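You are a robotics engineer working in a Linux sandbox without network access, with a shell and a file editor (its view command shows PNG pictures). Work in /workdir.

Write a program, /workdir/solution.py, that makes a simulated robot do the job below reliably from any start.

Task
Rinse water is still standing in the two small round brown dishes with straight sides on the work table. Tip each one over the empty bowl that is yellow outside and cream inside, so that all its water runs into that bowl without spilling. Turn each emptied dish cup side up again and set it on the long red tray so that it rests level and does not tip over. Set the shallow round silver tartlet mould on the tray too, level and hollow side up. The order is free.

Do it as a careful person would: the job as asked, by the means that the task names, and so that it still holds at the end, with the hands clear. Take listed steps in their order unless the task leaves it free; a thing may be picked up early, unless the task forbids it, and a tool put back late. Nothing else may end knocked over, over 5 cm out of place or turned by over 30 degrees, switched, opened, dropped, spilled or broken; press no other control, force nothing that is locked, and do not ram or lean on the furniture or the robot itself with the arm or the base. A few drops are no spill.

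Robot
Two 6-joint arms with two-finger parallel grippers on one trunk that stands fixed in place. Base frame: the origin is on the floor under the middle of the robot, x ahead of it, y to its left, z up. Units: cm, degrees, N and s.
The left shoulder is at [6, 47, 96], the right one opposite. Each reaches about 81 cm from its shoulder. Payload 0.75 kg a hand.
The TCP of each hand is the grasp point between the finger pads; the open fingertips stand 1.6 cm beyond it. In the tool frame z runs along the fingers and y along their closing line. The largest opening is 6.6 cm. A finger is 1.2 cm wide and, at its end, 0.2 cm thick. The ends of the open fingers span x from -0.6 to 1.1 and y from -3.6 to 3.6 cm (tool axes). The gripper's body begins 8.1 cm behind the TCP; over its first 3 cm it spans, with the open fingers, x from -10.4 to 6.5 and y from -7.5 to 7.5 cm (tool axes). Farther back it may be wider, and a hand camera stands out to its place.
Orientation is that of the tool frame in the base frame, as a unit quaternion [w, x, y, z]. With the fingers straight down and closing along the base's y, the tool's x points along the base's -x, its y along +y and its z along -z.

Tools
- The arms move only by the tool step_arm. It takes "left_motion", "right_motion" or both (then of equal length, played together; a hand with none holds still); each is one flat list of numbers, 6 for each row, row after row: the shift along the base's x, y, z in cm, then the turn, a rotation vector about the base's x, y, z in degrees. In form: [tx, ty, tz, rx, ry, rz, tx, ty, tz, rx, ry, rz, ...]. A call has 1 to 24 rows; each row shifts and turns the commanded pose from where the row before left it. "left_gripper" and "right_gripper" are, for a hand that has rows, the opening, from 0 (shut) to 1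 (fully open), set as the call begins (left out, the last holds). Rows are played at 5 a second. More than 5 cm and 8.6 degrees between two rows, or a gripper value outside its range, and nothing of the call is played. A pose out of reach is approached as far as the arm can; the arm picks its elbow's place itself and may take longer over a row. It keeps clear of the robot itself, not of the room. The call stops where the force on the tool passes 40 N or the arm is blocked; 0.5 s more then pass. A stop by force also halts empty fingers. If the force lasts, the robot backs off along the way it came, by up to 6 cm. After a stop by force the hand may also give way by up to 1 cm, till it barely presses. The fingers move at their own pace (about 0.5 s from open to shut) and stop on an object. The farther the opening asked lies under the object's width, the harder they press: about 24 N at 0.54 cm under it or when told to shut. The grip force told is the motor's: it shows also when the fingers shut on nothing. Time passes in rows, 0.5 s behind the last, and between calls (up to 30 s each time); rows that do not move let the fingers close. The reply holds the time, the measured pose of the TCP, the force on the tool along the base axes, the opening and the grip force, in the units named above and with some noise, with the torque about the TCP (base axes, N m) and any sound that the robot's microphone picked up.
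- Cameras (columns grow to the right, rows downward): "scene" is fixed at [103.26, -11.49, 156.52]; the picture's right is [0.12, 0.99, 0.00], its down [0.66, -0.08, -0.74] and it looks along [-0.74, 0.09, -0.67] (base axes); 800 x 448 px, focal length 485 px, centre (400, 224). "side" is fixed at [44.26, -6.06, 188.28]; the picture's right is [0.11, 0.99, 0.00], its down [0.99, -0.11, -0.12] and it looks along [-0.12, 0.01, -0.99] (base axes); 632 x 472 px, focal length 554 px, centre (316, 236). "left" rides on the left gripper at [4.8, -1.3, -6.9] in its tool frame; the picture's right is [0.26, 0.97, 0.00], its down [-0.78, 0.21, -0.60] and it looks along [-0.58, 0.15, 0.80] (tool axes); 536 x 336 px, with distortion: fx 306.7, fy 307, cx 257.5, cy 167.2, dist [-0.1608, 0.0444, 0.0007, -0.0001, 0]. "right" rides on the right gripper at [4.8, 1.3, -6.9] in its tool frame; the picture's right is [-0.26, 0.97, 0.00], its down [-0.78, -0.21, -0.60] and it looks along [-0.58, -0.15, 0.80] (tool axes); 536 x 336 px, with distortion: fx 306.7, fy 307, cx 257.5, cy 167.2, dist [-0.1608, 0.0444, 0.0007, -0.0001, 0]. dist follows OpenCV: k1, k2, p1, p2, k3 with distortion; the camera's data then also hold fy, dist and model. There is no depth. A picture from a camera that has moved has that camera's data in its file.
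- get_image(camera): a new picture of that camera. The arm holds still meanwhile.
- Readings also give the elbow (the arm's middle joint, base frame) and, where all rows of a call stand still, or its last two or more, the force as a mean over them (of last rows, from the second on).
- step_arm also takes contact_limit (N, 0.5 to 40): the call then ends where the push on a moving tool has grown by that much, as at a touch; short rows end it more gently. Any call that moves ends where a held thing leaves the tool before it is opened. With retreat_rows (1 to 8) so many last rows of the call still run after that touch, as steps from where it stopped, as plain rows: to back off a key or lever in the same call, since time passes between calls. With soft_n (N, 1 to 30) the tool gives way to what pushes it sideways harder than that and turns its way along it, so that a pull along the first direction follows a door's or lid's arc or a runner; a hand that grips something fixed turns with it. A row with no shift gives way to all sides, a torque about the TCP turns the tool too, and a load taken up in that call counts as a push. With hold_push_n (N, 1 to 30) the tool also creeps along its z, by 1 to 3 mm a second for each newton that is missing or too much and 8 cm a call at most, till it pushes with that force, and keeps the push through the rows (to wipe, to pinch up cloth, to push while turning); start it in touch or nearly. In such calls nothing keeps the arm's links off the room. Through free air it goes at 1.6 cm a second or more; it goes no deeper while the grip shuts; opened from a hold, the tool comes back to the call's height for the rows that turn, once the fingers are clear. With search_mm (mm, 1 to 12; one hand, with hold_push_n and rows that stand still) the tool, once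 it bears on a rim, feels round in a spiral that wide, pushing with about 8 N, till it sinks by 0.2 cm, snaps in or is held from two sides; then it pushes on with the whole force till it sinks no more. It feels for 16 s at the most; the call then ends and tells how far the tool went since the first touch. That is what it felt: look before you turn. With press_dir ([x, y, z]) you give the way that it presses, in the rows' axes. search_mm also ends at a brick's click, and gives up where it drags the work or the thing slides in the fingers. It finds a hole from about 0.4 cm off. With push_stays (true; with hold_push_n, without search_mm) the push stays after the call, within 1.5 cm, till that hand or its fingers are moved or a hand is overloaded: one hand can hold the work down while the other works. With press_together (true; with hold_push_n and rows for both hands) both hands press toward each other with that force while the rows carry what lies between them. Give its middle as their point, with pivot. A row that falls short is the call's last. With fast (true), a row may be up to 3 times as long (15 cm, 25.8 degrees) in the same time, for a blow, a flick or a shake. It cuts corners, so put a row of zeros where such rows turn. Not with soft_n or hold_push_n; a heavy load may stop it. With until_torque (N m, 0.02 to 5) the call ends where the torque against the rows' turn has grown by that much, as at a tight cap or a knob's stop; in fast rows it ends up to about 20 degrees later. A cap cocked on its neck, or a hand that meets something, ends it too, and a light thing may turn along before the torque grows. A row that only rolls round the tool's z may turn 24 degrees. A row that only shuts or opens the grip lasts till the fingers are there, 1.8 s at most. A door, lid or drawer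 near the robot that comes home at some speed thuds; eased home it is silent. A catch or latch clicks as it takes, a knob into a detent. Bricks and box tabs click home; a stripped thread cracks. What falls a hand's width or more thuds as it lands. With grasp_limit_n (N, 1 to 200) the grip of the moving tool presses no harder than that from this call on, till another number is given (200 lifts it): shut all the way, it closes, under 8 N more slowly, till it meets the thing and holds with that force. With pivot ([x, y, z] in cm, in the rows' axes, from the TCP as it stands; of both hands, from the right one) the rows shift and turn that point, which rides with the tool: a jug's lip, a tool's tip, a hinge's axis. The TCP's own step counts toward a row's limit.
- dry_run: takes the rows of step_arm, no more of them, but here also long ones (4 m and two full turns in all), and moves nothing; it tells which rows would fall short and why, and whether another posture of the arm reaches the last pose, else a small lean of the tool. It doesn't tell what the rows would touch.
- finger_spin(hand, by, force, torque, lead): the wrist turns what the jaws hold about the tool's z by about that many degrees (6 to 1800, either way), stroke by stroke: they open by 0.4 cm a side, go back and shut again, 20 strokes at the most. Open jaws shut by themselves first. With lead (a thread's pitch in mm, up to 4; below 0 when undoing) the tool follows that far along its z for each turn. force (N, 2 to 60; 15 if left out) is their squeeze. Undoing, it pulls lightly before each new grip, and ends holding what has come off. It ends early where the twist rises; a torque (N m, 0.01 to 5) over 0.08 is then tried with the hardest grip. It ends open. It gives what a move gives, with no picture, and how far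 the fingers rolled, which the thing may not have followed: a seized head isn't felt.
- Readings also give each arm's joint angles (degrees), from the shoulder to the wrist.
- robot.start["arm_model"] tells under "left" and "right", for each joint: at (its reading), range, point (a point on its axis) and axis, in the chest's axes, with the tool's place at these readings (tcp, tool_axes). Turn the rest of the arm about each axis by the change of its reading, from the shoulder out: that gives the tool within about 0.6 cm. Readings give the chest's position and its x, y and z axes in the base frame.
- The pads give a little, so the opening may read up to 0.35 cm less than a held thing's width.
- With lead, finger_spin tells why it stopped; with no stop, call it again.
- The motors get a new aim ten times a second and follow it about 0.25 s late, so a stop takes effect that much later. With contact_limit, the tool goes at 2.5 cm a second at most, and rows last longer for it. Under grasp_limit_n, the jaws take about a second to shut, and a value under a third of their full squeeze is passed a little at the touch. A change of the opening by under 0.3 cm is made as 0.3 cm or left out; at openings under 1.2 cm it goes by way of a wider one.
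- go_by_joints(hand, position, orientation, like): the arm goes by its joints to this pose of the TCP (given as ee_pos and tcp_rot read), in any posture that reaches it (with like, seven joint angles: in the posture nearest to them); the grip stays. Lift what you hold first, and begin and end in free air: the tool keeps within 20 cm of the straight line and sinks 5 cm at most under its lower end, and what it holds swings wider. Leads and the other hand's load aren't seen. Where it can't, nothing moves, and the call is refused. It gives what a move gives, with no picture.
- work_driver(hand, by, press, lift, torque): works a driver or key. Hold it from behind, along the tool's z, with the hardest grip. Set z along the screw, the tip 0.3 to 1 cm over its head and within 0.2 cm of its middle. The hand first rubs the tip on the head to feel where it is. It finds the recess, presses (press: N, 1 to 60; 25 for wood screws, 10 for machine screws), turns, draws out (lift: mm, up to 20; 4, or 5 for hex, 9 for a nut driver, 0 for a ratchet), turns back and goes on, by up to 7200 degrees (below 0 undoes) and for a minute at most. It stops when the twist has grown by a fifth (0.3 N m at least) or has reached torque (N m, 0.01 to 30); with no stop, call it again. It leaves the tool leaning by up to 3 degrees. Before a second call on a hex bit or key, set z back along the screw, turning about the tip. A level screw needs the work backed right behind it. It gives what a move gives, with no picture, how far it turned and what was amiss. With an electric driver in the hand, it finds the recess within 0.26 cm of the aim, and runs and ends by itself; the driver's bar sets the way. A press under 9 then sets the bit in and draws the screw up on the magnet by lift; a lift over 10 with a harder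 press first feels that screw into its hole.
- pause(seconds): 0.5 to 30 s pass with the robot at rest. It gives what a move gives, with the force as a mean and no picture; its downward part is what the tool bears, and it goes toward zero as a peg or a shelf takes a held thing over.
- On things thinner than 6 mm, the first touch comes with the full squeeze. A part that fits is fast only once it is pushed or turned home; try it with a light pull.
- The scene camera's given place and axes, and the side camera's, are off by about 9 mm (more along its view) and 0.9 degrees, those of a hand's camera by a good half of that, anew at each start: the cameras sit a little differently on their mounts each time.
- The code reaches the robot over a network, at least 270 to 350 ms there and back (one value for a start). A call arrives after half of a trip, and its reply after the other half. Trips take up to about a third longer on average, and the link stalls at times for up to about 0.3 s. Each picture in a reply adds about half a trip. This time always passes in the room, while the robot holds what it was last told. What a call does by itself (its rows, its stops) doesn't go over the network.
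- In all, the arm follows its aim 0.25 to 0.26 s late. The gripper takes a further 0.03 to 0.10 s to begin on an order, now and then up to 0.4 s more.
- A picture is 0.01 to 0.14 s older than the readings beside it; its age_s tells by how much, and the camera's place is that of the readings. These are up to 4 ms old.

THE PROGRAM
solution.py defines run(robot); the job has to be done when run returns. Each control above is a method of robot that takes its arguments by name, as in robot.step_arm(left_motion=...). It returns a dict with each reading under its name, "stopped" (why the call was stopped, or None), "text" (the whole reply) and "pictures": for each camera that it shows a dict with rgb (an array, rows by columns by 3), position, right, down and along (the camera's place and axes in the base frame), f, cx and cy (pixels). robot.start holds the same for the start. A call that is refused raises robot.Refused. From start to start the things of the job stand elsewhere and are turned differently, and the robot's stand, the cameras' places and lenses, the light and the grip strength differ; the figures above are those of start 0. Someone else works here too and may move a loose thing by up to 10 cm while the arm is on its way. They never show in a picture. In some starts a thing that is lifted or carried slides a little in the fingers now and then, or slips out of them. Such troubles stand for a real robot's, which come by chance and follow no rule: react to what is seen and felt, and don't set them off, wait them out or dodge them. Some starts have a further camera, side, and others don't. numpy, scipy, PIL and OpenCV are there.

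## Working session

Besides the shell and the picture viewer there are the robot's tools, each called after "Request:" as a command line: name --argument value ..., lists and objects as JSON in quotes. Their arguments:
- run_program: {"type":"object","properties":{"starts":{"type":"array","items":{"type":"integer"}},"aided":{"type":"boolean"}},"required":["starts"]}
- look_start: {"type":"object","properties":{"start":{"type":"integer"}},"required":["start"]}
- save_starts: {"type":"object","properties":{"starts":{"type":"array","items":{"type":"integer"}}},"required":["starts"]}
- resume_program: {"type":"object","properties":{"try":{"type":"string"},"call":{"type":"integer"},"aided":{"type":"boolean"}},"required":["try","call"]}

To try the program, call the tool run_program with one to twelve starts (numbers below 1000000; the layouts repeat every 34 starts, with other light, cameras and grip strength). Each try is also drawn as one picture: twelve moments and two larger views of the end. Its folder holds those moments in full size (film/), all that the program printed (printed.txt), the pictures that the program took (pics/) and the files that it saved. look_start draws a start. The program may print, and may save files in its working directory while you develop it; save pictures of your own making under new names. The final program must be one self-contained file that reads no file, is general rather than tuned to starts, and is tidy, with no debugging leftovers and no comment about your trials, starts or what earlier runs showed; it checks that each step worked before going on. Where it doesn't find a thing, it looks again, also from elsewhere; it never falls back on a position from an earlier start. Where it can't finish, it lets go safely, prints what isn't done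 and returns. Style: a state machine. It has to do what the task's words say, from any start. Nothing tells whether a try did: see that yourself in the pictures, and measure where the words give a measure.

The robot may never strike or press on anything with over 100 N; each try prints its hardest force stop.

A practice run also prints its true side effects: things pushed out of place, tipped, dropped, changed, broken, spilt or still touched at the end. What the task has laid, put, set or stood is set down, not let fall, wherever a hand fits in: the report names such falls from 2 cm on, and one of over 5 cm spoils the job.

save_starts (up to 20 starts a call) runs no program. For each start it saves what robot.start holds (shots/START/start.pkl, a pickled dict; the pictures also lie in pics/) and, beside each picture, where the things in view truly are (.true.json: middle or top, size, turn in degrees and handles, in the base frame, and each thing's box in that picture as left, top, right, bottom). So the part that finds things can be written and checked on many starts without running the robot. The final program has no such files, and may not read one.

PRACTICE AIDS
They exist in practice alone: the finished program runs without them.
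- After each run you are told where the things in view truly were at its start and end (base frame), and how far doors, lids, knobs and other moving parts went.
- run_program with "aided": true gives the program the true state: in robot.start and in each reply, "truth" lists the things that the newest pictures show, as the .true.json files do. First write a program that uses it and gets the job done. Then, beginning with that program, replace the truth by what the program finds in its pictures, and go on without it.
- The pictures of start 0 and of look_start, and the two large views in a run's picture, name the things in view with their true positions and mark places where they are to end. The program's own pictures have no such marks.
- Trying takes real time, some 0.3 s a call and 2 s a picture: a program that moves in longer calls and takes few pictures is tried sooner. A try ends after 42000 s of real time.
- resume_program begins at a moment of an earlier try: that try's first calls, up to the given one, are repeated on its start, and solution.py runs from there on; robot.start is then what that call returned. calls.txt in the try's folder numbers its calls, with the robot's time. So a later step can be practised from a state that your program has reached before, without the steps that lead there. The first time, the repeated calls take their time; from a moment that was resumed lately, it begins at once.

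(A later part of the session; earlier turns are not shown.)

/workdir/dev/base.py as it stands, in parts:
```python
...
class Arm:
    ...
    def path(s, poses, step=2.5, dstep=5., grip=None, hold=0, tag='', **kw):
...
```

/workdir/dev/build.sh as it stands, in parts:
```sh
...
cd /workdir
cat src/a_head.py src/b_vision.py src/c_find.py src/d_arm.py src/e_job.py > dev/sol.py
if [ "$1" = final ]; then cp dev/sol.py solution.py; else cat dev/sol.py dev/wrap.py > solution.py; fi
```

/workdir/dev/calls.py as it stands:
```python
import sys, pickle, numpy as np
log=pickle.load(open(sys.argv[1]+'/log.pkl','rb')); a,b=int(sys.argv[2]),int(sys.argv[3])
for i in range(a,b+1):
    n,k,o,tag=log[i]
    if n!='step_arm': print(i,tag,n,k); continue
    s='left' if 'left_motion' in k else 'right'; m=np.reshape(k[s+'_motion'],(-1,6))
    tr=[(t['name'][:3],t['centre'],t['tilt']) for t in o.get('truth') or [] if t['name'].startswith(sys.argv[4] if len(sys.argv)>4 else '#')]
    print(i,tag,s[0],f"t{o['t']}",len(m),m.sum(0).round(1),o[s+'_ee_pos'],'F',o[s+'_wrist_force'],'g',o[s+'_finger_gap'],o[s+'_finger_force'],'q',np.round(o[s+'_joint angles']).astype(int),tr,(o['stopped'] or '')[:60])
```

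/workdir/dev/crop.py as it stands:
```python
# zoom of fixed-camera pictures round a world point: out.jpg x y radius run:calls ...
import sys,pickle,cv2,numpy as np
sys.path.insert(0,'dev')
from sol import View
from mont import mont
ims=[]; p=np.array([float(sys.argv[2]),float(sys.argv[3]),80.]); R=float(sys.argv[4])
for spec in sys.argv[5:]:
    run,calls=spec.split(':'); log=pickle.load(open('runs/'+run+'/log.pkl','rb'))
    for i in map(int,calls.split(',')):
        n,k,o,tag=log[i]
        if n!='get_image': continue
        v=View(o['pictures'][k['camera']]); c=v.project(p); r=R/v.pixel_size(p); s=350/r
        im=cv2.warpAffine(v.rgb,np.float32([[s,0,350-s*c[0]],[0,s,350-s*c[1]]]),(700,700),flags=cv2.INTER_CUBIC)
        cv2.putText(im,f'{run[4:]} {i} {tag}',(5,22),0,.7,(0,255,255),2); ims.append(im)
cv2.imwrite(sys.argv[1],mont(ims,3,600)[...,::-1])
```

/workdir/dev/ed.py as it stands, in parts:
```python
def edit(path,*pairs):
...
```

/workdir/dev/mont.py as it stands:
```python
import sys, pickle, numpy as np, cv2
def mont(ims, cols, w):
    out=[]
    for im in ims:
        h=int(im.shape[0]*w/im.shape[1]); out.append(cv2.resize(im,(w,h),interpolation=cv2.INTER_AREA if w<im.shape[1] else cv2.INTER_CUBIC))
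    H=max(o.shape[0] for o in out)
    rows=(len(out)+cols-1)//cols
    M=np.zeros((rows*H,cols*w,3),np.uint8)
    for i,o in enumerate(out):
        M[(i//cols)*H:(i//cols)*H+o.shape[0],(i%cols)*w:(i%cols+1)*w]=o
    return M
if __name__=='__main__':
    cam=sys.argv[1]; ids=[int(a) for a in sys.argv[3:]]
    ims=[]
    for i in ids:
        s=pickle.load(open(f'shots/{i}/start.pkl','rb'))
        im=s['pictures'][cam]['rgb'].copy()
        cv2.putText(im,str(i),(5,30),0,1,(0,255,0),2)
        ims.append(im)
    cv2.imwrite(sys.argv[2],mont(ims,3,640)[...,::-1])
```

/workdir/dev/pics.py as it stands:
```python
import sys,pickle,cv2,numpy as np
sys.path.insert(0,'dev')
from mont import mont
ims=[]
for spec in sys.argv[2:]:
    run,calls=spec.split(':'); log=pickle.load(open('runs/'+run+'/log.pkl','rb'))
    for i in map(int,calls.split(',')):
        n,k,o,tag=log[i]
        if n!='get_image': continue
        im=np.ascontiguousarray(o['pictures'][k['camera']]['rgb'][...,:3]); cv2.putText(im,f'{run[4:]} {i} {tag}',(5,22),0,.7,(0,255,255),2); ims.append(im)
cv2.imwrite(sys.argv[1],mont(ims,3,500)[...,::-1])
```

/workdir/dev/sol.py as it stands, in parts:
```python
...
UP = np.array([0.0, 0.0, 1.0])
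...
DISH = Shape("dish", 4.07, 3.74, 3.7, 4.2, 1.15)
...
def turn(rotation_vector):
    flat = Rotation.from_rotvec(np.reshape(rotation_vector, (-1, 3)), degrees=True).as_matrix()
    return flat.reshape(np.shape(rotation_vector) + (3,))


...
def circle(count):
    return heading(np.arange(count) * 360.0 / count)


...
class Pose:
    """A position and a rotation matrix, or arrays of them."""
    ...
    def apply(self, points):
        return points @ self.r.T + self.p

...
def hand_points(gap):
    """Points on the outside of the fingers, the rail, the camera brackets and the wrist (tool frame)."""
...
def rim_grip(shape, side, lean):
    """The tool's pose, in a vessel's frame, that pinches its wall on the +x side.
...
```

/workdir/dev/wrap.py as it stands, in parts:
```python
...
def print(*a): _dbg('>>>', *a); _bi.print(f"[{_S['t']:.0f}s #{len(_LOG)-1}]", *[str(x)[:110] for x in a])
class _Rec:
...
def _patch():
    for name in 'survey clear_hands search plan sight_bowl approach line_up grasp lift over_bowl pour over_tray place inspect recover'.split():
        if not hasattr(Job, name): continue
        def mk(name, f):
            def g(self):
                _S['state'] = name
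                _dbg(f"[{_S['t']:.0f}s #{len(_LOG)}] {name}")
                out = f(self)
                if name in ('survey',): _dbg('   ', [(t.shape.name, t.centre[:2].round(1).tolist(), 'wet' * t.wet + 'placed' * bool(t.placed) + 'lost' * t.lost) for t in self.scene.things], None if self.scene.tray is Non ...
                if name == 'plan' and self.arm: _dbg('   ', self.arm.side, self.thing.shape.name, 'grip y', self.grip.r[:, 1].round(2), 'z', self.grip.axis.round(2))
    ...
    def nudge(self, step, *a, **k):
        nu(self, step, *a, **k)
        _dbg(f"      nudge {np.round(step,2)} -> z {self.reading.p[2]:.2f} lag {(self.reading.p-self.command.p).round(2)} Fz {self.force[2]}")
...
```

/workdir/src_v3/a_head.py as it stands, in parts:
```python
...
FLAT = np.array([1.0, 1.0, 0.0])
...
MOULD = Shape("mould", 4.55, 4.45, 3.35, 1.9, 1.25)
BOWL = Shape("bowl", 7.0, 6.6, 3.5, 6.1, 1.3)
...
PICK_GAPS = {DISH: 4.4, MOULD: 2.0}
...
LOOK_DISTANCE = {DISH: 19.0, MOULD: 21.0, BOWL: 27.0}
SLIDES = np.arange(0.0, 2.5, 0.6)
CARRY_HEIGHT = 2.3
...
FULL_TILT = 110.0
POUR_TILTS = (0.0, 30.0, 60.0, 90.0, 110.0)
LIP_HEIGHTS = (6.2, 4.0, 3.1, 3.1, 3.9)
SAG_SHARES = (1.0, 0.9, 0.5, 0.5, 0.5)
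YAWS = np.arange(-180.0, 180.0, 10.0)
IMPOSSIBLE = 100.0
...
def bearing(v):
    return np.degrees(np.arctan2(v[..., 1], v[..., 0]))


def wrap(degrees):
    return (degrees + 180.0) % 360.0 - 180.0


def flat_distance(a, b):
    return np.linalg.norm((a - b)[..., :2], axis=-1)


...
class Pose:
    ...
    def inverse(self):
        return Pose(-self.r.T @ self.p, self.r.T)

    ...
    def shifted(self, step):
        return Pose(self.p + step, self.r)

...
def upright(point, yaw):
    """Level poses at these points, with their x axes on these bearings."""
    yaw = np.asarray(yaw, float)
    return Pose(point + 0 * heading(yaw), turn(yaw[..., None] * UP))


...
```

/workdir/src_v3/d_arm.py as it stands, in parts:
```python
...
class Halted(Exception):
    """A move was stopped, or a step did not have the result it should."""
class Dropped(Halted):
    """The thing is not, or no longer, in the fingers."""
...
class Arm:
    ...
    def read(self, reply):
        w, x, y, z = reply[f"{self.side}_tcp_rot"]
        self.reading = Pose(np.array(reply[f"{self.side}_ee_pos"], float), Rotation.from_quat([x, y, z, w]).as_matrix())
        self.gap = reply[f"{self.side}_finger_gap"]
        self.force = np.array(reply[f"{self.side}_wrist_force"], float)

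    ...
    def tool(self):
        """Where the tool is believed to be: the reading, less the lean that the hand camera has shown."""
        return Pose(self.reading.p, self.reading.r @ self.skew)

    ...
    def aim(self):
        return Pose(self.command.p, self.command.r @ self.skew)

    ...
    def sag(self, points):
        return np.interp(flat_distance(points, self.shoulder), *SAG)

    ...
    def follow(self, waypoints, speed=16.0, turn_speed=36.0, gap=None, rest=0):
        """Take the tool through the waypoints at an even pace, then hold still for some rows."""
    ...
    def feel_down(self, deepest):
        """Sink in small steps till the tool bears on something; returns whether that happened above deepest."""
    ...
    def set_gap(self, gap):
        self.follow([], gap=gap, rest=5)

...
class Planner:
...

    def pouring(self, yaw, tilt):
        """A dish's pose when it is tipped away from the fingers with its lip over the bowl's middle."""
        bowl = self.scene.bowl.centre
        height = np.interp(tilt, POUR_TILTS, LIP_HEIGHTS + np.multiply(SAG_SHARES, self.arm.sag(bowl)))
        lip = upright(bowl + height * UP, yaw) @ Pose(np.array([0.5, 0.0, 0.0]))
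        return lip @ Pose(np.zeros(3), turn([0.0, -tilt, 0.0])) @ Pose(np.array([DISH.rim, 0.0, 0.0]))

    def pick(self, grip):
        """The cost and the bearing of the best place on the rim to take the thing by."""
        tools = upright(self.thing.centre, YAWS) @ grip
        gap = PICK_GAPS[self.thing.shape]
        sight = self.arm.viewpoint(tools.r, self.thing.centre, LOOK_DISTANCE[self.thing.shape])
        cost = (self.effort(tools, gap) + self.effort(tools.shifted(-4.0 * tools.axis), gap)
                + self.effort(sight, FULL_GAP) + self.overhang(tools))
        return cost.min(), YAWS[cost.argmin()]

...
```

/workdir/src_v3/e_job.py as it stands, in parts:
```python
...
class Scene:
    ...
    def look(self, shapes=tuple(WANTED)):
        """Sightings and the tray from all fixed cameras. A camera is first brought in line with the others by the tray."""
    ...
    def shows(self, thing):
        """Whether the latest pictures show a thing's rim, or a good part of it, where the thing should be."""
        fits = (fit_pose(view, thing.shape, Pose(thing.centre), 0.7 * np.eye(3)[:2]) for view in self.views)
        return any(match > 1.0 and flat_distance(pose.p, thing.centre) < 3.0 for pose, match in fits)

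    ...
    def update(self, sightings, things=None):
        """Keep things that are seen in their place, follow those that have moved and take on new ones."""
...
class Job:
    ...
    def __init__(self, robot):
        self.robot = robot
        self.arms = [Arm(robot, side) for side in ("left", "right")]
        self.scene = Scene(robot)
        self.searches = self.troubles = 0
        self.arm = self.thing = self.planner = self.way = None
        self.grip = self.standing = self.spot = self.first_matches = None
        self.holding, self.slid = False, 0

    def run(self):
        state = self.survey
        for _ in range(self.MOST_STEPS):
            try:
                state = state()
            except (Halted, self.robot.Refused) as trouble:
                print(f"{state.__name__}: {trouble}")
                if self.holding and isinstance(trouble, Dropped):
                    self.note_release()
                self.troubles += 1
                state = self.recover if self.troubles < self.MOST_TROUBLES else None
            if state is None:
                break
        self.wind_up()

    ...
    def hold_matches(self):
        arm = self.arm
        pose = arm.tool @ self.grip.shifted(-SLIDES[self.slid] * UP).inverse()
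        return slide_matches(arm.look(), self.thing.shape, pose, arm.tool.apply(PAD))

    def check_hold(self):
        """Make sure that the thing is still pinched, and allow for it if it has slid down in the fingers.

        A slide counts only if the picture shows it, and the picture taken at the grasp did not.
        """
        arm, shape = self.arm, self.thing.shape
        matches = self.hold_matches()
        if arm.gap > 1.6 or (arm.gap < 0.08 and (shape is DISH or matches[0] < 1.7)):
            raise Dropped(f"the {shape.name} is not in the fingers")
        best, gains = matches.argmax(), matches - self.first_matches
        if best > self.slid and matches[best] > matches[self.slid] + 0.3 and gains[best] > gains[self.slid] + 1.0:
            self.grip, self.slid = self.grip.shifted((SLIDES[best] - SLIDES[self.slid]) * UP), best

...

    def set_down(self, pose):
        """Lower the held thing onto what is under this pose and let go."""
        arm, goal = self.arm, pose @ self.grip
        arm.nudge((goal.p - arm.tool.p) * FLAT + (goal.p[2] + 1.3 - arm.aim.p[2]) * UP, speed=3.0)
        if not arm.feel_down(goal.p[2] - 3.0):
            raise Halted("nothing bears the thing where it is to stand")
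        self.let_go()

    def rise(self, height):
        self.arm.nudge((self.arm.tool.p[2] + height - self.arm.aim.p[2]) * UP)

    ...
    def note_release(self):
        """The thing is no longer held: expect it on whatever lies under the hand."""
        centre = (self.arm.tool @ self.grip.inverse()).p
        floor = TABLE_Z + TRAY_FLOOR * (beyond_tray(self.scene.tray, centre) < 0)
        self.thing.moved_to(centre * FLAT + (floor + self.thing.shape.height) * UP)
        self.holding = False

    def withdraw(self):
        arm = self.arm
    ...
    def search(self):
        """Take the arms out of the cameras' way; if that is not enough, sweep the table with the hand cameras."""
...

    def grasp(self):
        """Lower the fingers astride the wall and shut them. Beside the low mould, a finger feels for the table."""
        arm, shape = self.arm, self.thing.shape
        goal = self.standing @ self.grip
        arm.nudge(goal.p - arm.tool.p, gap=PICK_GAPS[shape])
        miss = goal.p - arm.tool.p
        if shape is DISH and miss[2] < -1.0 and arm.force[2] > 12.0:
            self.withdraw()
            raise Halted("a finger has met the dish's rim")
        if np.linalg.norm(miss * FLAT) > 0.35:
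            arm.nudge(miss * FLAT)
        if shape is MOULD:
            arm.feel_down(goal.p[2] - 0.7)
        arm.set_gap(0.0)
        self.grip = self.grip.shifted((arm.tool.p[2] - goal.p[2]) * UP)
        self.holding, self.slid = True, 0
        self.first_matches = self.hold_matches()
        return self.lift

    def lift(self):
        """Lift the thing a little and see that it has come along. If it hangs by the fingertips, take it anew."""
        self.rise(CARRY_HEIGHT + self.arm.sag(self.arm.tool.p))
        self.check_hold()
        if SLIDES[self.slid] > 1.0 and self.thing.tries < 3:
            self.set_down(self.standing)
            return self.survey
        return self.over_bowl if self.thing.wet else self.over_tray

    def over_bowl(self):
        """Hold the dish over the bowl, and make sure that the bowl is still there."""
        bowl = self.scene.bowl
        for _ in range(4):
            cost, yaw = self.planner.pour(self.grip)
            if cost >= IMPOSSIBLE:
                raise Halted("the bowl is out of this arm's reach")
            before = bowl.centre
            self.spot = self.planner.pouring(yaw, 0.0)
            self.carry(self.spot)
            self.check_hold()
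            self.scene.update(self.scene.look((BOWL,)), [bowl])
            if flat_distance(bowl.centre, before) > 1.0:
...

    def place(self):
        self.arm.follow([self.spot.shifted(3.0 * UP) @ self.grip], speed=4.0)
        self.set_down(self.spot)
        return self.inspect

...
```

```bash
cd /workdir && python dev/calls.py runs/011_start217 102 104 ram | cut -c1-260; python dev/calls.py runs/011_start217 119 130 ram | cut -c1-260; python dev/crop.py view/a.jpg 34 -14 28 011_start217:95,108,134; python dev/pics.py view/b.jpg 011_start217:98,115,120,122,126,128
```

```text
102 lift r t180.9 8 [ 0.   0.   4.2 -0.   0.  -0. ] [38.62, -30.22, 85.58] F [1.6, -0.4, -13.7] g 0.72 33.7 q [ 34   6   0 129 -24  30  42] [('ram', [54.4, 2.7, 82.5], 0), ('ram', [39.3, -33.7, 85.0], 3)] 
103 lift get_image {'camera': 'right'}
104 over_bowl r t184.4 22 [-11.4  32.2   7.5   0.    0.   50. ] [35.15, -19.57, 87.3] F [0.3, -0.5, -1.0] g 0.0 23.5 q [ 49   8   0 122 -22  32  39] [('ram', [54.4, 2.7, 82.5], 0), ('ram', [37.6, -26.3, 82.1], 0)] stopped in row 7 (right hand): the held thing 
119 lift r t213.7 8 [ 0.   0.   4.3 -0.   0.   0. ] [36.64, -22.89, 85.57] F [1.8, -0.3, -12.6] g 0.48 32.8 q [ 50  10   0 128 -51  31  80] [('ram', [54.4, 2.7, 82.5], 0), ('ram', [37.0, -26.2, 84.8], 3)] 
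120 lift get_image {'camera': 'right'}
121 over_bowl r t219.0 18 [-9.6 23.6  7.5  0.  -0.  60. ] [27.36, 0.55, 93.92] F [-5.6, -14.1, -3.3] g 0.3 33.0 q [66 16  0 98 -3 33 -2] [('ram', [54.4, 2.7, 82.5], 0), ('ram', [30.6, -0.9, 89.7], 6)] 
122 over_bowl get_image {'camera': 'right'}
123 over_bowl get_image {'camera': 'side'}
124 over_bowl get_image {'camera': 'scene'}
125 pour r t223.6 7 [ 0.8 -0.3  3.3  6.2 16.9  0. ] [28.04, 0.65, 97.23] F [-9.0, -11.8, -3.5] g 0.3 33.4 q [ 58  16   0  92  26  44 -22] [('ram', [54.4, 2.7, 82.5], 0), ('ram', [29.7, -0.4, 92.0], 24)] 
126 pour get_image {'camera': 'right'}
127 pour r t229.8 23 [ 5.1 -1.9  1.2 17.1 47.  -0. ] [33.15, -1.07, 98.38] F [-13.9, -10.2, -0.7] g 0.3 33.2 q [ 39  32   0  82  71  77 -35] [('ram', [54.4, 2.7, 82.5], 0), ('ram', [30.2, -0.7, 93.3], 73)] 
128 pour get_image {'camera': 'right'}
129 pour r t236.2 24 [ 5.3 -1.9 -0.1 14.4 39.5 -0. ] [38.5, -2.67, 98.38] F [-13.6, -8.3, 3.4] g 0.3 32.8 q [ 33  51   0  72  99  99 -22] [('ram', [54.4, 2.7, 82.5], 0), ('ram', [33.1, -1.3, 96.0], 112)] 
130 pour r t240.6 20 [ -11.2    4.1   -2.   -37.6 -103.4    0. ] [28.94, 0.84, 96.38] F [0.1, 0.1, 0.6] g 0.0 22.9 q [ 55  20   0  90  36  49 -27] [('ram', [54.4, 2.7, 82.5], 0), ('ram', [28.9, 53.0, 3.1], 165)] stopped in row 16 (right hand): the held thing l
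```

View /workdir/view/a.jpg

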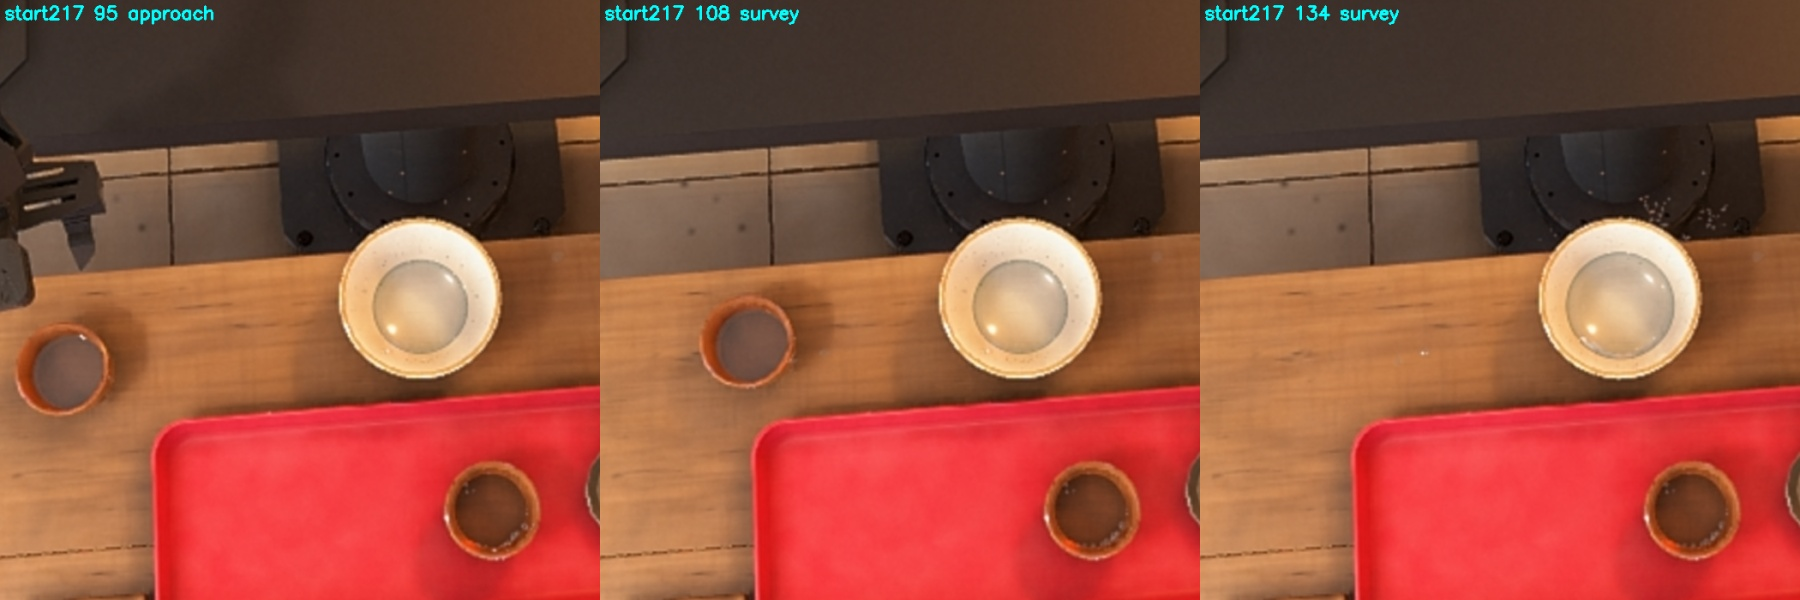

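View /workdir/view/b.jpg

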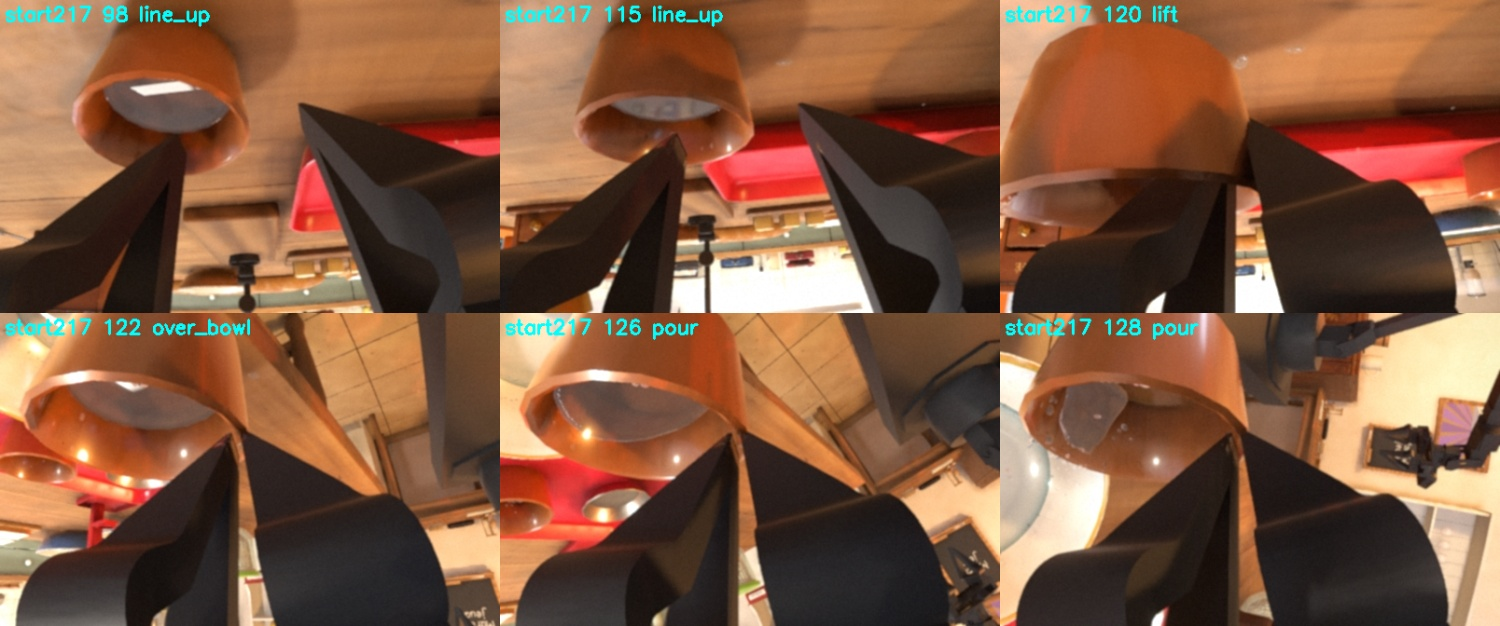

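```bash
cd /workdir && cat > dev/pourgeo.py <<'EOF'
import sys, numpy as np
sys.path.insert(0,'dev')
from sol import *
from scipy.spatial import cKDTree
T=(0,24,45,70,90,110); H=(6.2,3.5,1.9,1.9,2.8,4.2); A=float(sys.argv[1])
prof=[(np.interp(d,(0,2,4,5.3,5.7),(6.8,6.1,5.0,3.6,0)),d) for d in np.linspace(0,5.7,30)]
bowl=cKDTree(np.vstack([r*circle(120)-d*UP for r,d in prof]+[7*circle(120),6.4*circle(120)]))
dish=np.vstack([(4.07-0.37*s)*circle(60)-4.2*s*UP for s in np.linspace(0,1,8)]+[r*circle(40)-4.2*UP for r in (0,1,2,3)])
g=np.array(list(product(np.linspace(-3,3,7),np.linspace(-7.5,7.5,11),np.linspace(-11.1,-8.1,4))))
g2=np.array(list(product(np.linspace(-10.4,6.5,17),(-3,0,3),(-8.1,-10,-12))))
hand=np.vstack([g,g2,hand_points(0.7)])
for lean in (22,32):
    grip=rim_grip(DISH,1,lean); print('lean',lean)
    for t in (0,12,24,35,45,58,70,80,90,100,110):
        out=[]
        for ex in (0,-2,2):
            pose=Pose(np.array([-A-ex,0,np.interp(t,T,H)-0.4]))@Pose(np.zeros(3),turn([0.,-t,0.]))@Pose(np.array([DISH.rim,0,0]))
            hp=(pose@grip).apply(hand)
            out.append(f'dish {bowl.query(pose.apply(dish))[0].min():.1f} hand {bowl.query(hp)[0].min():.1f}')
        print(t,' | '.join(out),'lowest hand over table',round(hp[:,2].min()+6.1,1))
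EOF
python dev/pourgeo.py 1.8
```

```text
lean 22
0 dish 1.7 hand 2.8 | dish 1.6 hand 2.9 | dish 2.9 hand 3.4 lowest hand over table 8.9
12 dish 1.7 hand 3.1 | dish 1.2 hand 3.2 | dish 2.6 hand 3.6 lowest hand over table 9.2
24 dish 1.4 hand 3.4 | dish 0.7 hand 3.5 | dish 2.4 hand 4.0 lowest hand over table 9.5
35 dish 1.5 hand 4.1 | dish 0.6 hand 4.1 | dish 2.5 hand 4.8 lowest hand over table 10.1
45 dish 1.6 hand 4.7 | dish 0.5 hand 4.6 | dish 2.6 hand 5.4 lowest hand over table 10.7
58 dish 2.3 hand 5.5 | dish 1.2 hand 5.3 | dish 3.0 hand 6.1 lowest hand over table 11.4
70 dish 3.0 hand 4.7 | dish 1.8 hand 4.3 | dish 3.0 hand 5.6 lowest hand over table 10.4
80 dish 3.8 hand 4.4 | dish 2.5 hand 3.9 | dish 3.2 hand 5.5 lowest hand over table 9.9
90 dish 4.7 hand 4.0 | dish 3.4 hand 3.3 | dish 3.5 hand 5.2 lowest hand over table 9.3
100 dish 5.1 hand 3.6 | dish 4.7 hand 2.8 | dish 4.0 hand 5.0 lowest hand over table 8.5
110 dish 5.6 hand 3.1 | dish 6.0 hand 2.1 | dish 4.6 hand 4.6 lowest hand over table 7.2
lean 32
0 dish 1.7 hand 2.8 | dish 1.6 hand 2.9 | dish 2.9 hand 3.4 lowest hand over table 8.9
12 dish 1.7 hand 3.1 | dish 1.2 hand 3.2 | dish 2.6 hand 3.5 lowest hand over table 9.2
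24 dish 1.4 hand 3.4 | dish 0.7 hand 3.5 | dish 2.4 hand 4.0 lowest hand over table 9.5
35 dish 1.5 hand 4.0 | dish 0.6 hand 4.1 | dish 2.5 hand 4.7 lowest hand over table 10.1
45 dish 1.6 hand 4.7 | dish 0.5 hand 4.6 | dish 2.6 hand 5.4 lowest hand over table 10.7
58 dish 2.3 hand 5.0 | dish 1.2 hand 4.7 | dish 3.0 hand 5.6 lowest hand over table 10.8
70 dish 3.0 hand 4.3 | dish 1.8 hand 3.9 | dish 3.0 hand 5.2 lowest hand over table 10.0
80 dish 3.8 hand 4.2 | dish 2.5 hand 3.7 | dish 3.2 hand 5.1 lowest hand over table 9.6
90 dish 4.7 hand 3.9 | dish 3.4 hand 3.3 | dish 3.5 hand 5.0 lowest hand over table 9.3
100 dish 5.1 hand 3.6 | dish 4.7 hand 2.8 | dish 4.0 hand 4.9 lowest hand over table 8.5
110 dish 5.6 hand 3.2 | dish 6.0 hand 2.2 | dish 4.6 hand 4.6 lowest hand over table 7.4
```

```bash
cd /workdir && python - <<'EOF'
import re,glob
for f in sorted(glob.glob('runs/01[01]_*/debug.txt')):
    L=open(f).read().split('\n'); mould=False
    for i,l in enumerate(L):
        if ' grip y' in l: mould='mould' in l
        if l.endswith('] grasp') and mould:
            e=[x for x in L[:i] if 'fit_standing' in x][-1]; e=re.search(r'err \[(.*?)\]',e).group(1).split()[2]
            s=''; j=i+1
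            while 'nudge' in L[j]:
                m=re.search(r'z ([\d.]+) lag \[(.*?)\] Fz (.*)',L[j]); s+=f' {m[1]}/{float(m[3]):.0f}'; j+=1
            print(f[5:17],'zerr',e,s,'|',re.search(r'gap [\d.]+',L[j])[0])
EOF
```

```text
010_start12/ zerr -0.3  82.40/3 82.19/5 82.07/6 81.88/6 81.85/11 | gap 0.49
010_start15/ zerr -0.9  82.00/5 81.83/6 81.83/9 | gap 0.15
010_start19/ zerr -0.2  82.69/6 82.47/6 82.22/7 82.00/7 81.98/15 | gap 0.55
010_start24/ zerr -0.2  82.60/6 82.30/5 81.92/7 81.90/15 | gap 0.49
010_start27/ zerr 0.  82.82/4 82.54/5 82.28/7 82.09/6 82.06/12 | gap 0.53
010_start31/ zerr -1.1  81.70/5 81.64/10 81.65/13 | gap 0.16
010_start33/ zerr -0.3  82.23/6 82.20/3 82.00/5 81.96/12 | gap 0.55
010_start4/d zerr -0.8  81.85/6 81.81/17 | gap 0.15
010_start5/d zerr -0.3  82.65/7 82.27/7 82.03/8 82.01/15 | gap 0.51
010_start6/d zerr 0.4  82.92/6 82.92/4 82.69/6 82.46/6 | gap 0.16
010_start7/d zerr -0.3  82.35/5 82.10/4 81.99/7 81.99/12 | gap 0.52
010_start8/d zerr -0.1  82.62/5 82.39/6 82.21/5 82.02/8 82.01/20 | gap 0.56
011_start210 zerr -0.3  82.43/7 82.21/8 81.90/7 81.84/15 | gap 0.45
011_start211 zerr -0.6  82.82/12 82.79/14 | gap 0.0
011_start211 zerr -0.1  82.58/4 82.35/4 82.22/6 81.97/6 81.98/10 81.97/14 | gap 0.54
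011_start212 zerr -0.7  82.65/15 | gap 0.0
011_start212 zerr -0.  82.78/4 82.45/5 82.19/6 82.00/6 | gap 0.54
011_start214 zerr -0.2  82.88/18 | gap 0.0
011_start214 zerr -0.  82.66/7 82.39/6 82.16/6 82.03/12 | gap 0.52
011_start215 zerr -0.1  82.61/4 82.34/4 82.13/4 81.97/8 | gap 0.56
011_start217 zerr -0.2  82.75/6 82.46/4 82.19/5 82.00/7 81.98/14 | gap 0.57
011_start218 zerr 0.2  82.80/5 82.54/5 82.32/6 82.11/13 | gap 0.55
011_start220 zerr -0.4  82.22/5 81.88/6 81.86/8 81.85/16 | gap 0.51
011_start221 zerr -0.8  81.99/7 81.79/9 81.77/17 | gap 0.5
011_start223 zerr -0.2  82.88/17 | gap 0.0
011_start223 zerr -0.2  82.62/6 82.41/6 82.27/6 82.00/6 81.97/16 | gap 0.59
011_start228 zerr -0.3  82.14/6 81.91/8 81.93/16 | gap 0.47
011_start235 zerr -0.9  81.90/5 81.56/4 81.45/4 81.48/7 81.48/13 | gap 0.17
```

```bash
cd /workdir && python - <<'EOF'
import sys; sys.path.insert(0,'dev')
from ed import edit
edit('src/a_head.py',
"SLIDES = np.arange(0.0, 2.5, 0.6)","SLIDES = np.arange(0.0, 3.1, 0.6)",
"""POUR_TILTS = (0.0, 30.0, 60.0, 90.0, 110.0)
LIP_HEIGHTS = (6.2, 4.0, 3.1, 3.1, 3.9)
SAG_SHARES = (1.0, 0.9, 0.5, 0.5, 0.5)
""","""POUR_TILTS = (0.0, 24.0, 45.0, 70.0, 90.0, FULL_TILT)
LIP_HEIGHTS = (6.2, 3.7, 2.1, 1.9, 2.8, 4.2)  # over the bowl's rim, at each of these tilts
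LIP_AHEAD = 2.0  # of the bowl's middle, since water also runs back along the outer wall
""")
edit('src/d_arm.py',
('    def pouring(self, yaw, tilt):','    def pick(self, grip):'),
'''    def pouring(self, yaw, tilt, rising=False):
        """A dish's pose when it is tipped away from the fingers, low over the bowl. A rising arm hangs below its aim."""
        bowl = self.scene.bowl.centre
        spare = self.arm.sag(bowl) * (1.0 if rising else max(1.0 - tilt / POUR_TILTS[1], 0.0))
        lip = upright(bowl + (np.interp(tilt, POUR_TILTS, LIP_HEIGHTS) + spare) * UP, yaw)
        return lip @ Pose(np.array([-LIP_AHEAD, 0.0, 0.0]), turn([0.0, -tilt, 0.0])) @ Pose(np.array([DISH.rim, 0.0, 0.0]))

''')
EOF
grep -n "def pick" -B3 -A3 src/d_arm.py; cat dev/ed.py
```

```text
220-        lip = upright(bowl + (np.interp(tilt, POUR_TILTS, LIP_HEIGHTS) + spare) * UP, yaw)
221-        return lip @ Pose(np.array([-LIP_AHEAD, 0.0, 0.0]), turn([0.0, -tilt, 0.0])) @ Pose(np.array([DISH.rim, 0.0, 0.0]))
222-
223:    def pick(self, grip):
224-        """The cost and the bearing of the best place on the rim to take the thing by."""
225-        tools = upright(self.thing.centre, YAWS) @ grip
226-        gap = PICK_GAPS[self.thing.shape]
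def edit(path,*pairs):
    p='/workdir/'+path; s=open(p).read()
    for a,b in zip(pairs[::2],pairs[1::2]):
        if isinstance(a,tuple):
            i=s.index(a[0]); j=s.index(a[1],i); s=s[:i]+b+s[j:]
        else:
            assert s.count(a)==1,(path,s.count(a),a); s=s.replace(a,b)
    open(p,'w').write(s)
```

```bash
cd /workdir && python - <<'EOF'
import sys; sys.path.insert(0,'dev')
from ed import edit
edit('src/e_job.py',
"        self.holding, self.slid = False, 0\n\n    def run","        self.holding, self.tipping, self.slid = False, False, 0\n\n    def run",
"""                    self.note_release()
                self.troubles""","""                    self.note_release()
                    self.thing.lost = True
                self.troubles""",
('    def check_hold(self):','    def set_down(self, pose):'),
'''    def check_hold(self, firm=False):
        """Make sure that the thing is still pinched, and allow for it if it has slid down in the fingers.

        A slide counts only if the picture shows it, and the picture taken at the grasp did not.
        Where a firm hold is needed, a long slide is trouble.
        """
        arm, shape = self.arm, self.thing.shape
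        matches = self.hold_matches()
        best, gains = matches.argmax(), matches - self.first_matches
        in_sight = shape is MOULD and best == 0 and min(matches[0], self.first_matches[0]) > 1.7
        if arm.gap > 1.6 or (arm.gap < 0.08 and not in_sight):
            raise Dropped(f"the {shape.name} is not in the fingers")
        if best > self.slid and matches[best] > matches[self.slid] + 0.3 and gains[best] > gains[self.slid] + 1.0:
            self.grip, self.slid = self.grip.shifted((SLIDES[best] - SLIDES[self.slid]) * UP), best
        if firm and SLIDES[self.slid] > 1.0 and self.thing.tries < 5:
            raise Halted(f"the {shape.name} has slid to the fingertips")

    def carry(self, route):
        speed = 9.0 if self.thing.wet else 12.0
        self.arm.follow(route, speed, 2.8 * speed, rest=1)

    def route_to(self, pose):
        return self.planner.route(pose @ self.grip, self.grip)

    def pouring_spot(self):
        cost, yaw = self.planner.pour(self.grip)
        if cost >= IMPOSSIBLE:
            raise Halted("the bowl is out of this arm's reach")
        return self.planner.pouring(yaw, 0.0)

    def tip(self, tilt, turn_speed, rest=0):
        """Turn the held dish about its lip, over the bowl, from its present tilt to this one."""
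        now = (self.arm.aim @ self.grip.inverse()).tilt
        tilts = np.linspace(now, tilt, int(abs(tilt - now) / 4.0) + 2)[1:]
        yaw = bearing(self.spot.r[:, 0])
        self.tipping = True
        self.arm.follow([self.planner.pouring(yaw, t, tilt < now) @ self.grip for t in tilts], 8.0, turn_speed, rest=rest)
        self.tipping = tilt > 0.0

''',
"        self.holding = False\n\n    def withdraw","        self.holding = self.tipping = False\n\n    def withdraw",
('    def grasp(self):','    def place(self):'),
'''    def grasp(self):
        """Lower the fingers astride the wall and shut them. Beside the low mould, a finger feels for the table."""
        arm, shape = self.arm, self.thing.shape
        goal = self.standing @ self.grip
        arm.nudge(goal.p + 0.4 * (shape is MOULD) * UP - arm.tool.p)
        miss = goal.p - arm.tool.p
        if miss[2] < -1.0 and arm.force[2] > 12.0:
            raise Halted(f"a finger has met the {shape.name}'s rim")
        if np.linalg.norm(miss * FLAT) > 0.35:
            arm.nudge(miss * FLAT)
        if shape is MOULD:
            arm.set_gap(PICK_GAPS[shape])
            arm.feel_down(goal.p[2] - 0.9)
        arm.set_gap(0.0)
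        self.grip = self.grip.shifted((arm.tool.p[2] - goal.p[2]) * UP)
        self.holding, self.slid = True, 0
        self.first_matches = self.hold_matches()
        return self.lift

    def lift(self):
        """Lift the thing a little and see that it has come along."""
        self.rise(CARRY_HEIGHT + self.arm.sag(self.arm.tool.p))
        self.check_hold(firm=True)
        return self.toward_bowl if self.thing.wet else self.over_tray

    def toward_bowl(self):
        """Carry the dish low over the table, and check the hold before it has to clear the bowl's rim."""
        route = [w for w in self.route_to(self.pouring_spot())
                 if flat_distance((w @ self.grip.inverse()).p, self.scene.bowl.centre) > BOWL.rim + DISH.rim + 6.0]
        if route and flat_distance(route[0].p, route[-1].p) > 3.0:
            self.carry(route)
            self.check_hold(firm=True)
        return self.over_bowl

    def over_bowl(self):
        """Hold the dish over the bowl, and make sure that the bowl is still there."""
        bowl = self.scene.bowl
        for _ in range(4):
            before, self.spot = bowl.centre, self.pouring_spot()
            self.carry(self.route_to(self.spot))
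            self.check_hold(firm=True)
            self.scene.update(self.scene.look((BOWL,)), [bowl])
            if flat_distance(bowl.centre, before) > 1.0:
                continue
            if self.thing.tries < 3 and not self.scene.shows(bowl):
                raise Halted("the bowl is not to be seen under the dish")
            return self.pour
        raise Halted("the bowl does not stay in one place")

    def pour(self):
        """Tip the dish slowly about its lip, let it drain and turn it back."""
        self.tip(16.0, 16.0)
        self.check_hold(firm=True)
        self.tip(68.0, 11.0)
        self.check_hold()
        self.tip(FULL_TILT, 16.0, rest=10)
        self.thing.pours += 1
        self.thing.wet = (self.arm.tool @ self.grip.inverse()).tilt < 95.0 and self.thing.pours < 3
        self.tip(0.0, 28.0)
        self.check_hold()
        return self.over_bowl if self.thing.wet else self.over_tray

    def over_tray(self):
        """Hold the thing level over a free place on the tray, and make sure that the tray is still there."""
        for _ in range(4):
            cost, self.spot = self.planner.place(self.grip)
            if cost >= IMPOSSIBLE:
                raise Halted("no free place on the tray is in this arm's reach")
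            before = self.scene.tray
            self.carry(self.route_to(self.spot.shifted(3.5 * UP)))
            self.check_hold()
            self.scene.look(())
            if flat_distance(self.scene.tray.p, before.p) < 1.5:
                return self.place
        raise Halted("the tray does not stay in one place")

''',
('''            self.check_hold()
            if (arm.aim @ self.grip.inverse()).tilt > 25.0''','''            self.set_down(self.standing)
        elif'''),
'''            self.check_hold()
            if self.tipping:
                self.tip(0.0, 28.0)
            if flat_distance(arm.tool.p, (self.standing @ self.grip).p) > 3.0:
                self.carry(self.route_to(self.standing.shifted(3.0 * UP)))
''')
edit('dev/wrap.py',"grasp lift over_bowl","grasp lift toward_bowl over_bowl")
EOF
sh dev/build.sh; cat dev/mock.py
```

```text
"""Logic test: ideal kinematics, vision replaced by truth, troubles injected."""
import sys, json, pickle, time, io, contextlib
sys.path.insert(0,'dev')
import numpy as np
import sol
from sol import *
class Refused(Exception): pass
class Obj:
    def __init__(s,shape,p): s.shape=shape; s.pose=Pose(np.array(p,float)); s.wet=shape is DISH; s.held=None
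class Mock:
    Refused=Refused
    def __init__(s,i,trouble,seed):
        s.start=pickle.load(open(f'shots/{i}/start.pkl','rb')); s.rng=np.random.default_rng(seed)
        T=json.load(open(f'shots/{i}/pics/000_scene.true.json'))['things']; s.objs=[]
        for t in T:
            sh={'ramekin':DISH,'tartlet mould':MOULD,'yellow prep bowl':BOWL}.get(t['name'])
            if sh: s.objs.append(Obj(sh,[*t['centre'][:2],80+sh.height]))
            if t['name']=='serving tray': s.tray=upright(np.array([*t['centre'][:2],80.]),90.)
        s.cmd={};s.act={};s.gap={};s.F={}
        for a in('left','right'):
            w,x,y,z=s.start[a+'_tcp_rot']; s.cmd[a]=s.act[a]=Pose(np.array(s.start[a+'_ee_pos']),Rotation.from_quat([x,y,z,w]).as_matrix()); s.gap[a]=6.6; s.F[a]=0.
        s.t=0; s.calls=0; s.trouble=dict(trouble); s.events=[]; s.least=9; s.high=0; s.pics=0
    def floor(s,p): return 80.4 if beyond_tray(s.tray,p)<0 else 80.
    def reply(s,stopped=None):
        s.calls+=1; s.t+=0.4
        o=dict(stopped=stopped,text='',t=s.t)
        for a in s.cmd:
            x,y,z,w=Rotation.from_matrix(s.act[a].r).as_quat()
            o.update({a+'_ee_pos':s.act[a].p.tolist(),a+'_tcp_rot':[w,x,y,z],a+'_finger_gap':s.gap[a],a+'_wrist_force':[0,0,s.F[a]]})
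        return o
    def drop(s,o):
        low=o.pose.apply(hull_points(o.shape))[:,2].min()-s.floor(o.pose.p); s.events.append(f'let {o.shape.name} fall {low:.1f}') if low>1.2 else 0
        o.held=None; o.pose=Pose(o.pose.p*FLAT+(s.floor(o.pose.p)+o.shape.height)*UP)
    def step_arm(s,**k):
        a='left' if 'left_motion' in k else 'right'; rows=np.reshape(k[a+'_motion'],(-1,6))
        assert 1<=len(rows)<=24 and np.linalg.norm(rows[:,:3],axis=1).max()<5 and np.linalg.norm(rows[:,3:],axis=1).max()<8.6, rows
        held=next((o for o in s.objs if o.held and o.held[0]==a),None)
        g=k.get(a+'_gripper')
        if g is not None:
            assert 0<=g<=1
            s.gap[a]=g*6.6
            if held and g>0.1: s.drop(held); held=None
            if g==0 and not held:
                pad=s.act[a].apply(PAD)
                for o in s.objs:
                    if o.shape is not BOWL and abs(flat_distance(pad,o.pose.p)-o.shape.rim)<1.2 and pad[2]<o.pose.p[2]+1.2: o.held=(a,s.act[a].inverse()@o.pose); held=o
            if held: s.gap[a]=0.4
        for r in rows:
            s.t+=.2; c=s.cmd[a]=Pose(s.cmd[a].p+r[:3],turn(r[3:])@s.cmd[a].r)
            tips=c.apply(hand_points(s.gap[a])); pen=80-tips[:,2].min()
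            if held: pen=max(pen,s.floor((c@held.held[1]).p)-(c@held.held[1]).apply(hull_points(held.shape))[:,2].min())
            pen=max(pen,0); s.act[a]=c.shifted(pen*UP); s.F[a]=25*pen
            pts=hand_points(s.gap[a])
            if held:
                held.pose=s.act[a]@held.held[1]; pts=np.vstack([pts,held.held[1].apply(hull_points(held.shape))])
                if held.wet and held.pose.tilt>25:
                    lip=held.pose.apply(DISH.rim*circle(36)); lip=lip[lip[:,2].argmin()]; b=next(o for o in s.objs if o.shape is BOWL)
                    if flat_distance(lip,b.pose.p)>4 and 'spill' not in s.events: s.events.append('spill')
                    if held.pose.tilt>95: held.wet=False
            oth=[Thing(o.shape,o.pose.p) for o in s.objs if o is not held and (held or flat_distance(o.pose.p,c.p)>10 or o.shape is BOWL)]
            cl=float(clearance(s.act[a],pts,oth,s.tray)); s.least=min(s.least,cl)
            if held and s.trouble.get('slip') and s.rng.random()<0.004:
                s.trouble['slip']-=1; s.events.append('SLIP'); s.drop(held); s.gap[a]=0; s.cmd[a]=s.act[a]; return s.reply('the held thing left the tool')
            if held and held.shape is DISH and s.trouble.get('slide') and s.rng.random()<0.03:
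                s.trouble['slide']-=1; s.events.append('SLIDE'); held.held=(a,held.held[1]@Pose(-1.9*UP))
            if s.trouble.get('stop') and s.rng.random()<0.002:
                s.trouble['stop']-=1; s.events.append('STOP'+('h' if held else '')); s.cmd[a]=s.act[a]; return s.reply('force')
            if s.trouble.get('move') and s.rng.random()<0.003:
                o=s.objs[s.rng.integers(4)]
                for _ in range(50):
                    p=o.pose.p+heading(s.rng.uniform(0,360))*s.rng.uniform(4,10)
                    if not o.held and beyond_tray(s.tray,o.pose.p)>0 and p[0]>30 and beyond_tray(s.tray,p)>o.shape.rim+1 and all(flat_distance(p,q.pose.p)>o.shape.rim+q.shape.rim+1 for q in s.objs if q is not o) and all(flat_distance(o.pose.p,t.p)>14 for t in s.act.values()):
                        o.pose=Pose(p); s.trouble['move']-=1; s.events.append('MOVE '+o.shape.name); break
        s.t+=.5
        return s.reply()
    def go_by_joints(s,hand,position,orientation,like=None):
        w,x,y,z=orientation; s.cmd[hand]=s.act[hand]=Pose(np.array(position),Rotation.from_quat([x,y,z,w]).as_matrix()); return s.reply()
    def get_image(s,camera):
        s.pics+=1; o=s.reply(); p=dict(s.start['pictures'][camera])
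        if camera in s.act:
            w,x,y,z=s.start[camera+'_tcp_rot']; T=s.act[camera]@Pose(np.array(s.start[camera+'_ee_pos']),Rotation.from_quat([x,y,z,w]).as_matrix()).inverse()
            p['position']=T.apply(np.array(p['position']))
            for n in('right','down','along'): p[n]=T.r@p[n]
        o['pictures']={camera:p}; return o
W={}
def near(shape,pose): return min((o for o in W['r'].objs if o.shape is shape),key=lambda o:np.linalg.norm(o.pose.p-pose.p))
sol.find_vessels=lambda view,shapes=(BOWL,MOULD,DISH),close=False:[Sighting(o.shape,o.pose,2.2) for o in W['r'].objs if o.shape in shapes and not o.held and view.sees(o.pose.p[None])[0]]
sol.fit_pose=lambda view,shape,pose,*a:fs(view,shape,pose)
sol.find_tray=lambda view,known=None:W['r'].tray
sol.mount_error=lambda *a:(np.zeros(3),0.9)
sol.holds_water=lambda view,pose:near(DISH,pose).wet
def fs(view,shape,pose,*a):
    o=near(shape,pose); return (o.pose,2.2) if np.linalg.norm(o.pose.p-pose.p)<2 else (pose,0.5)
sol.fit_standing=fs
def sm(view,shape,pose,pad):
    o=near(shape,pose); return np.array([2.0 if np.linalg.norm(o.pose.p-pose.p+s*pose.axis)<0.5 else 0.6 for s in SLIDES])
sol.slide_matches=sm
if __name__=='__main__':
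    trouble=eval(sys.argv[1])
    for i in eval(sys.argv[2]):
        r=W['r']=Mock(i%34,trouble,i); t0=time.time(); buf=io.StringIO()
        with contextlib.redirect_stdout(buf): sol.run(r)
        ok=all(beyond_tray(r.tray,o.pose.p)<-o.shape.rim and not o.wet and not o.held for o in r.objs if o.shape is not BOWL)
        print(i,'OK' if ok else 'FAIL',f't {r.t:.0f} calls {r.calls} pics {r.pics} least {r.least:.1f} cpu {time.time()-t0:.0f}',r.events,buf.getvalue().replace('Done: both dishes are emptied and on the tray with the mould.','').strip().replace('\n',' | ')[:400],flush=True)
```

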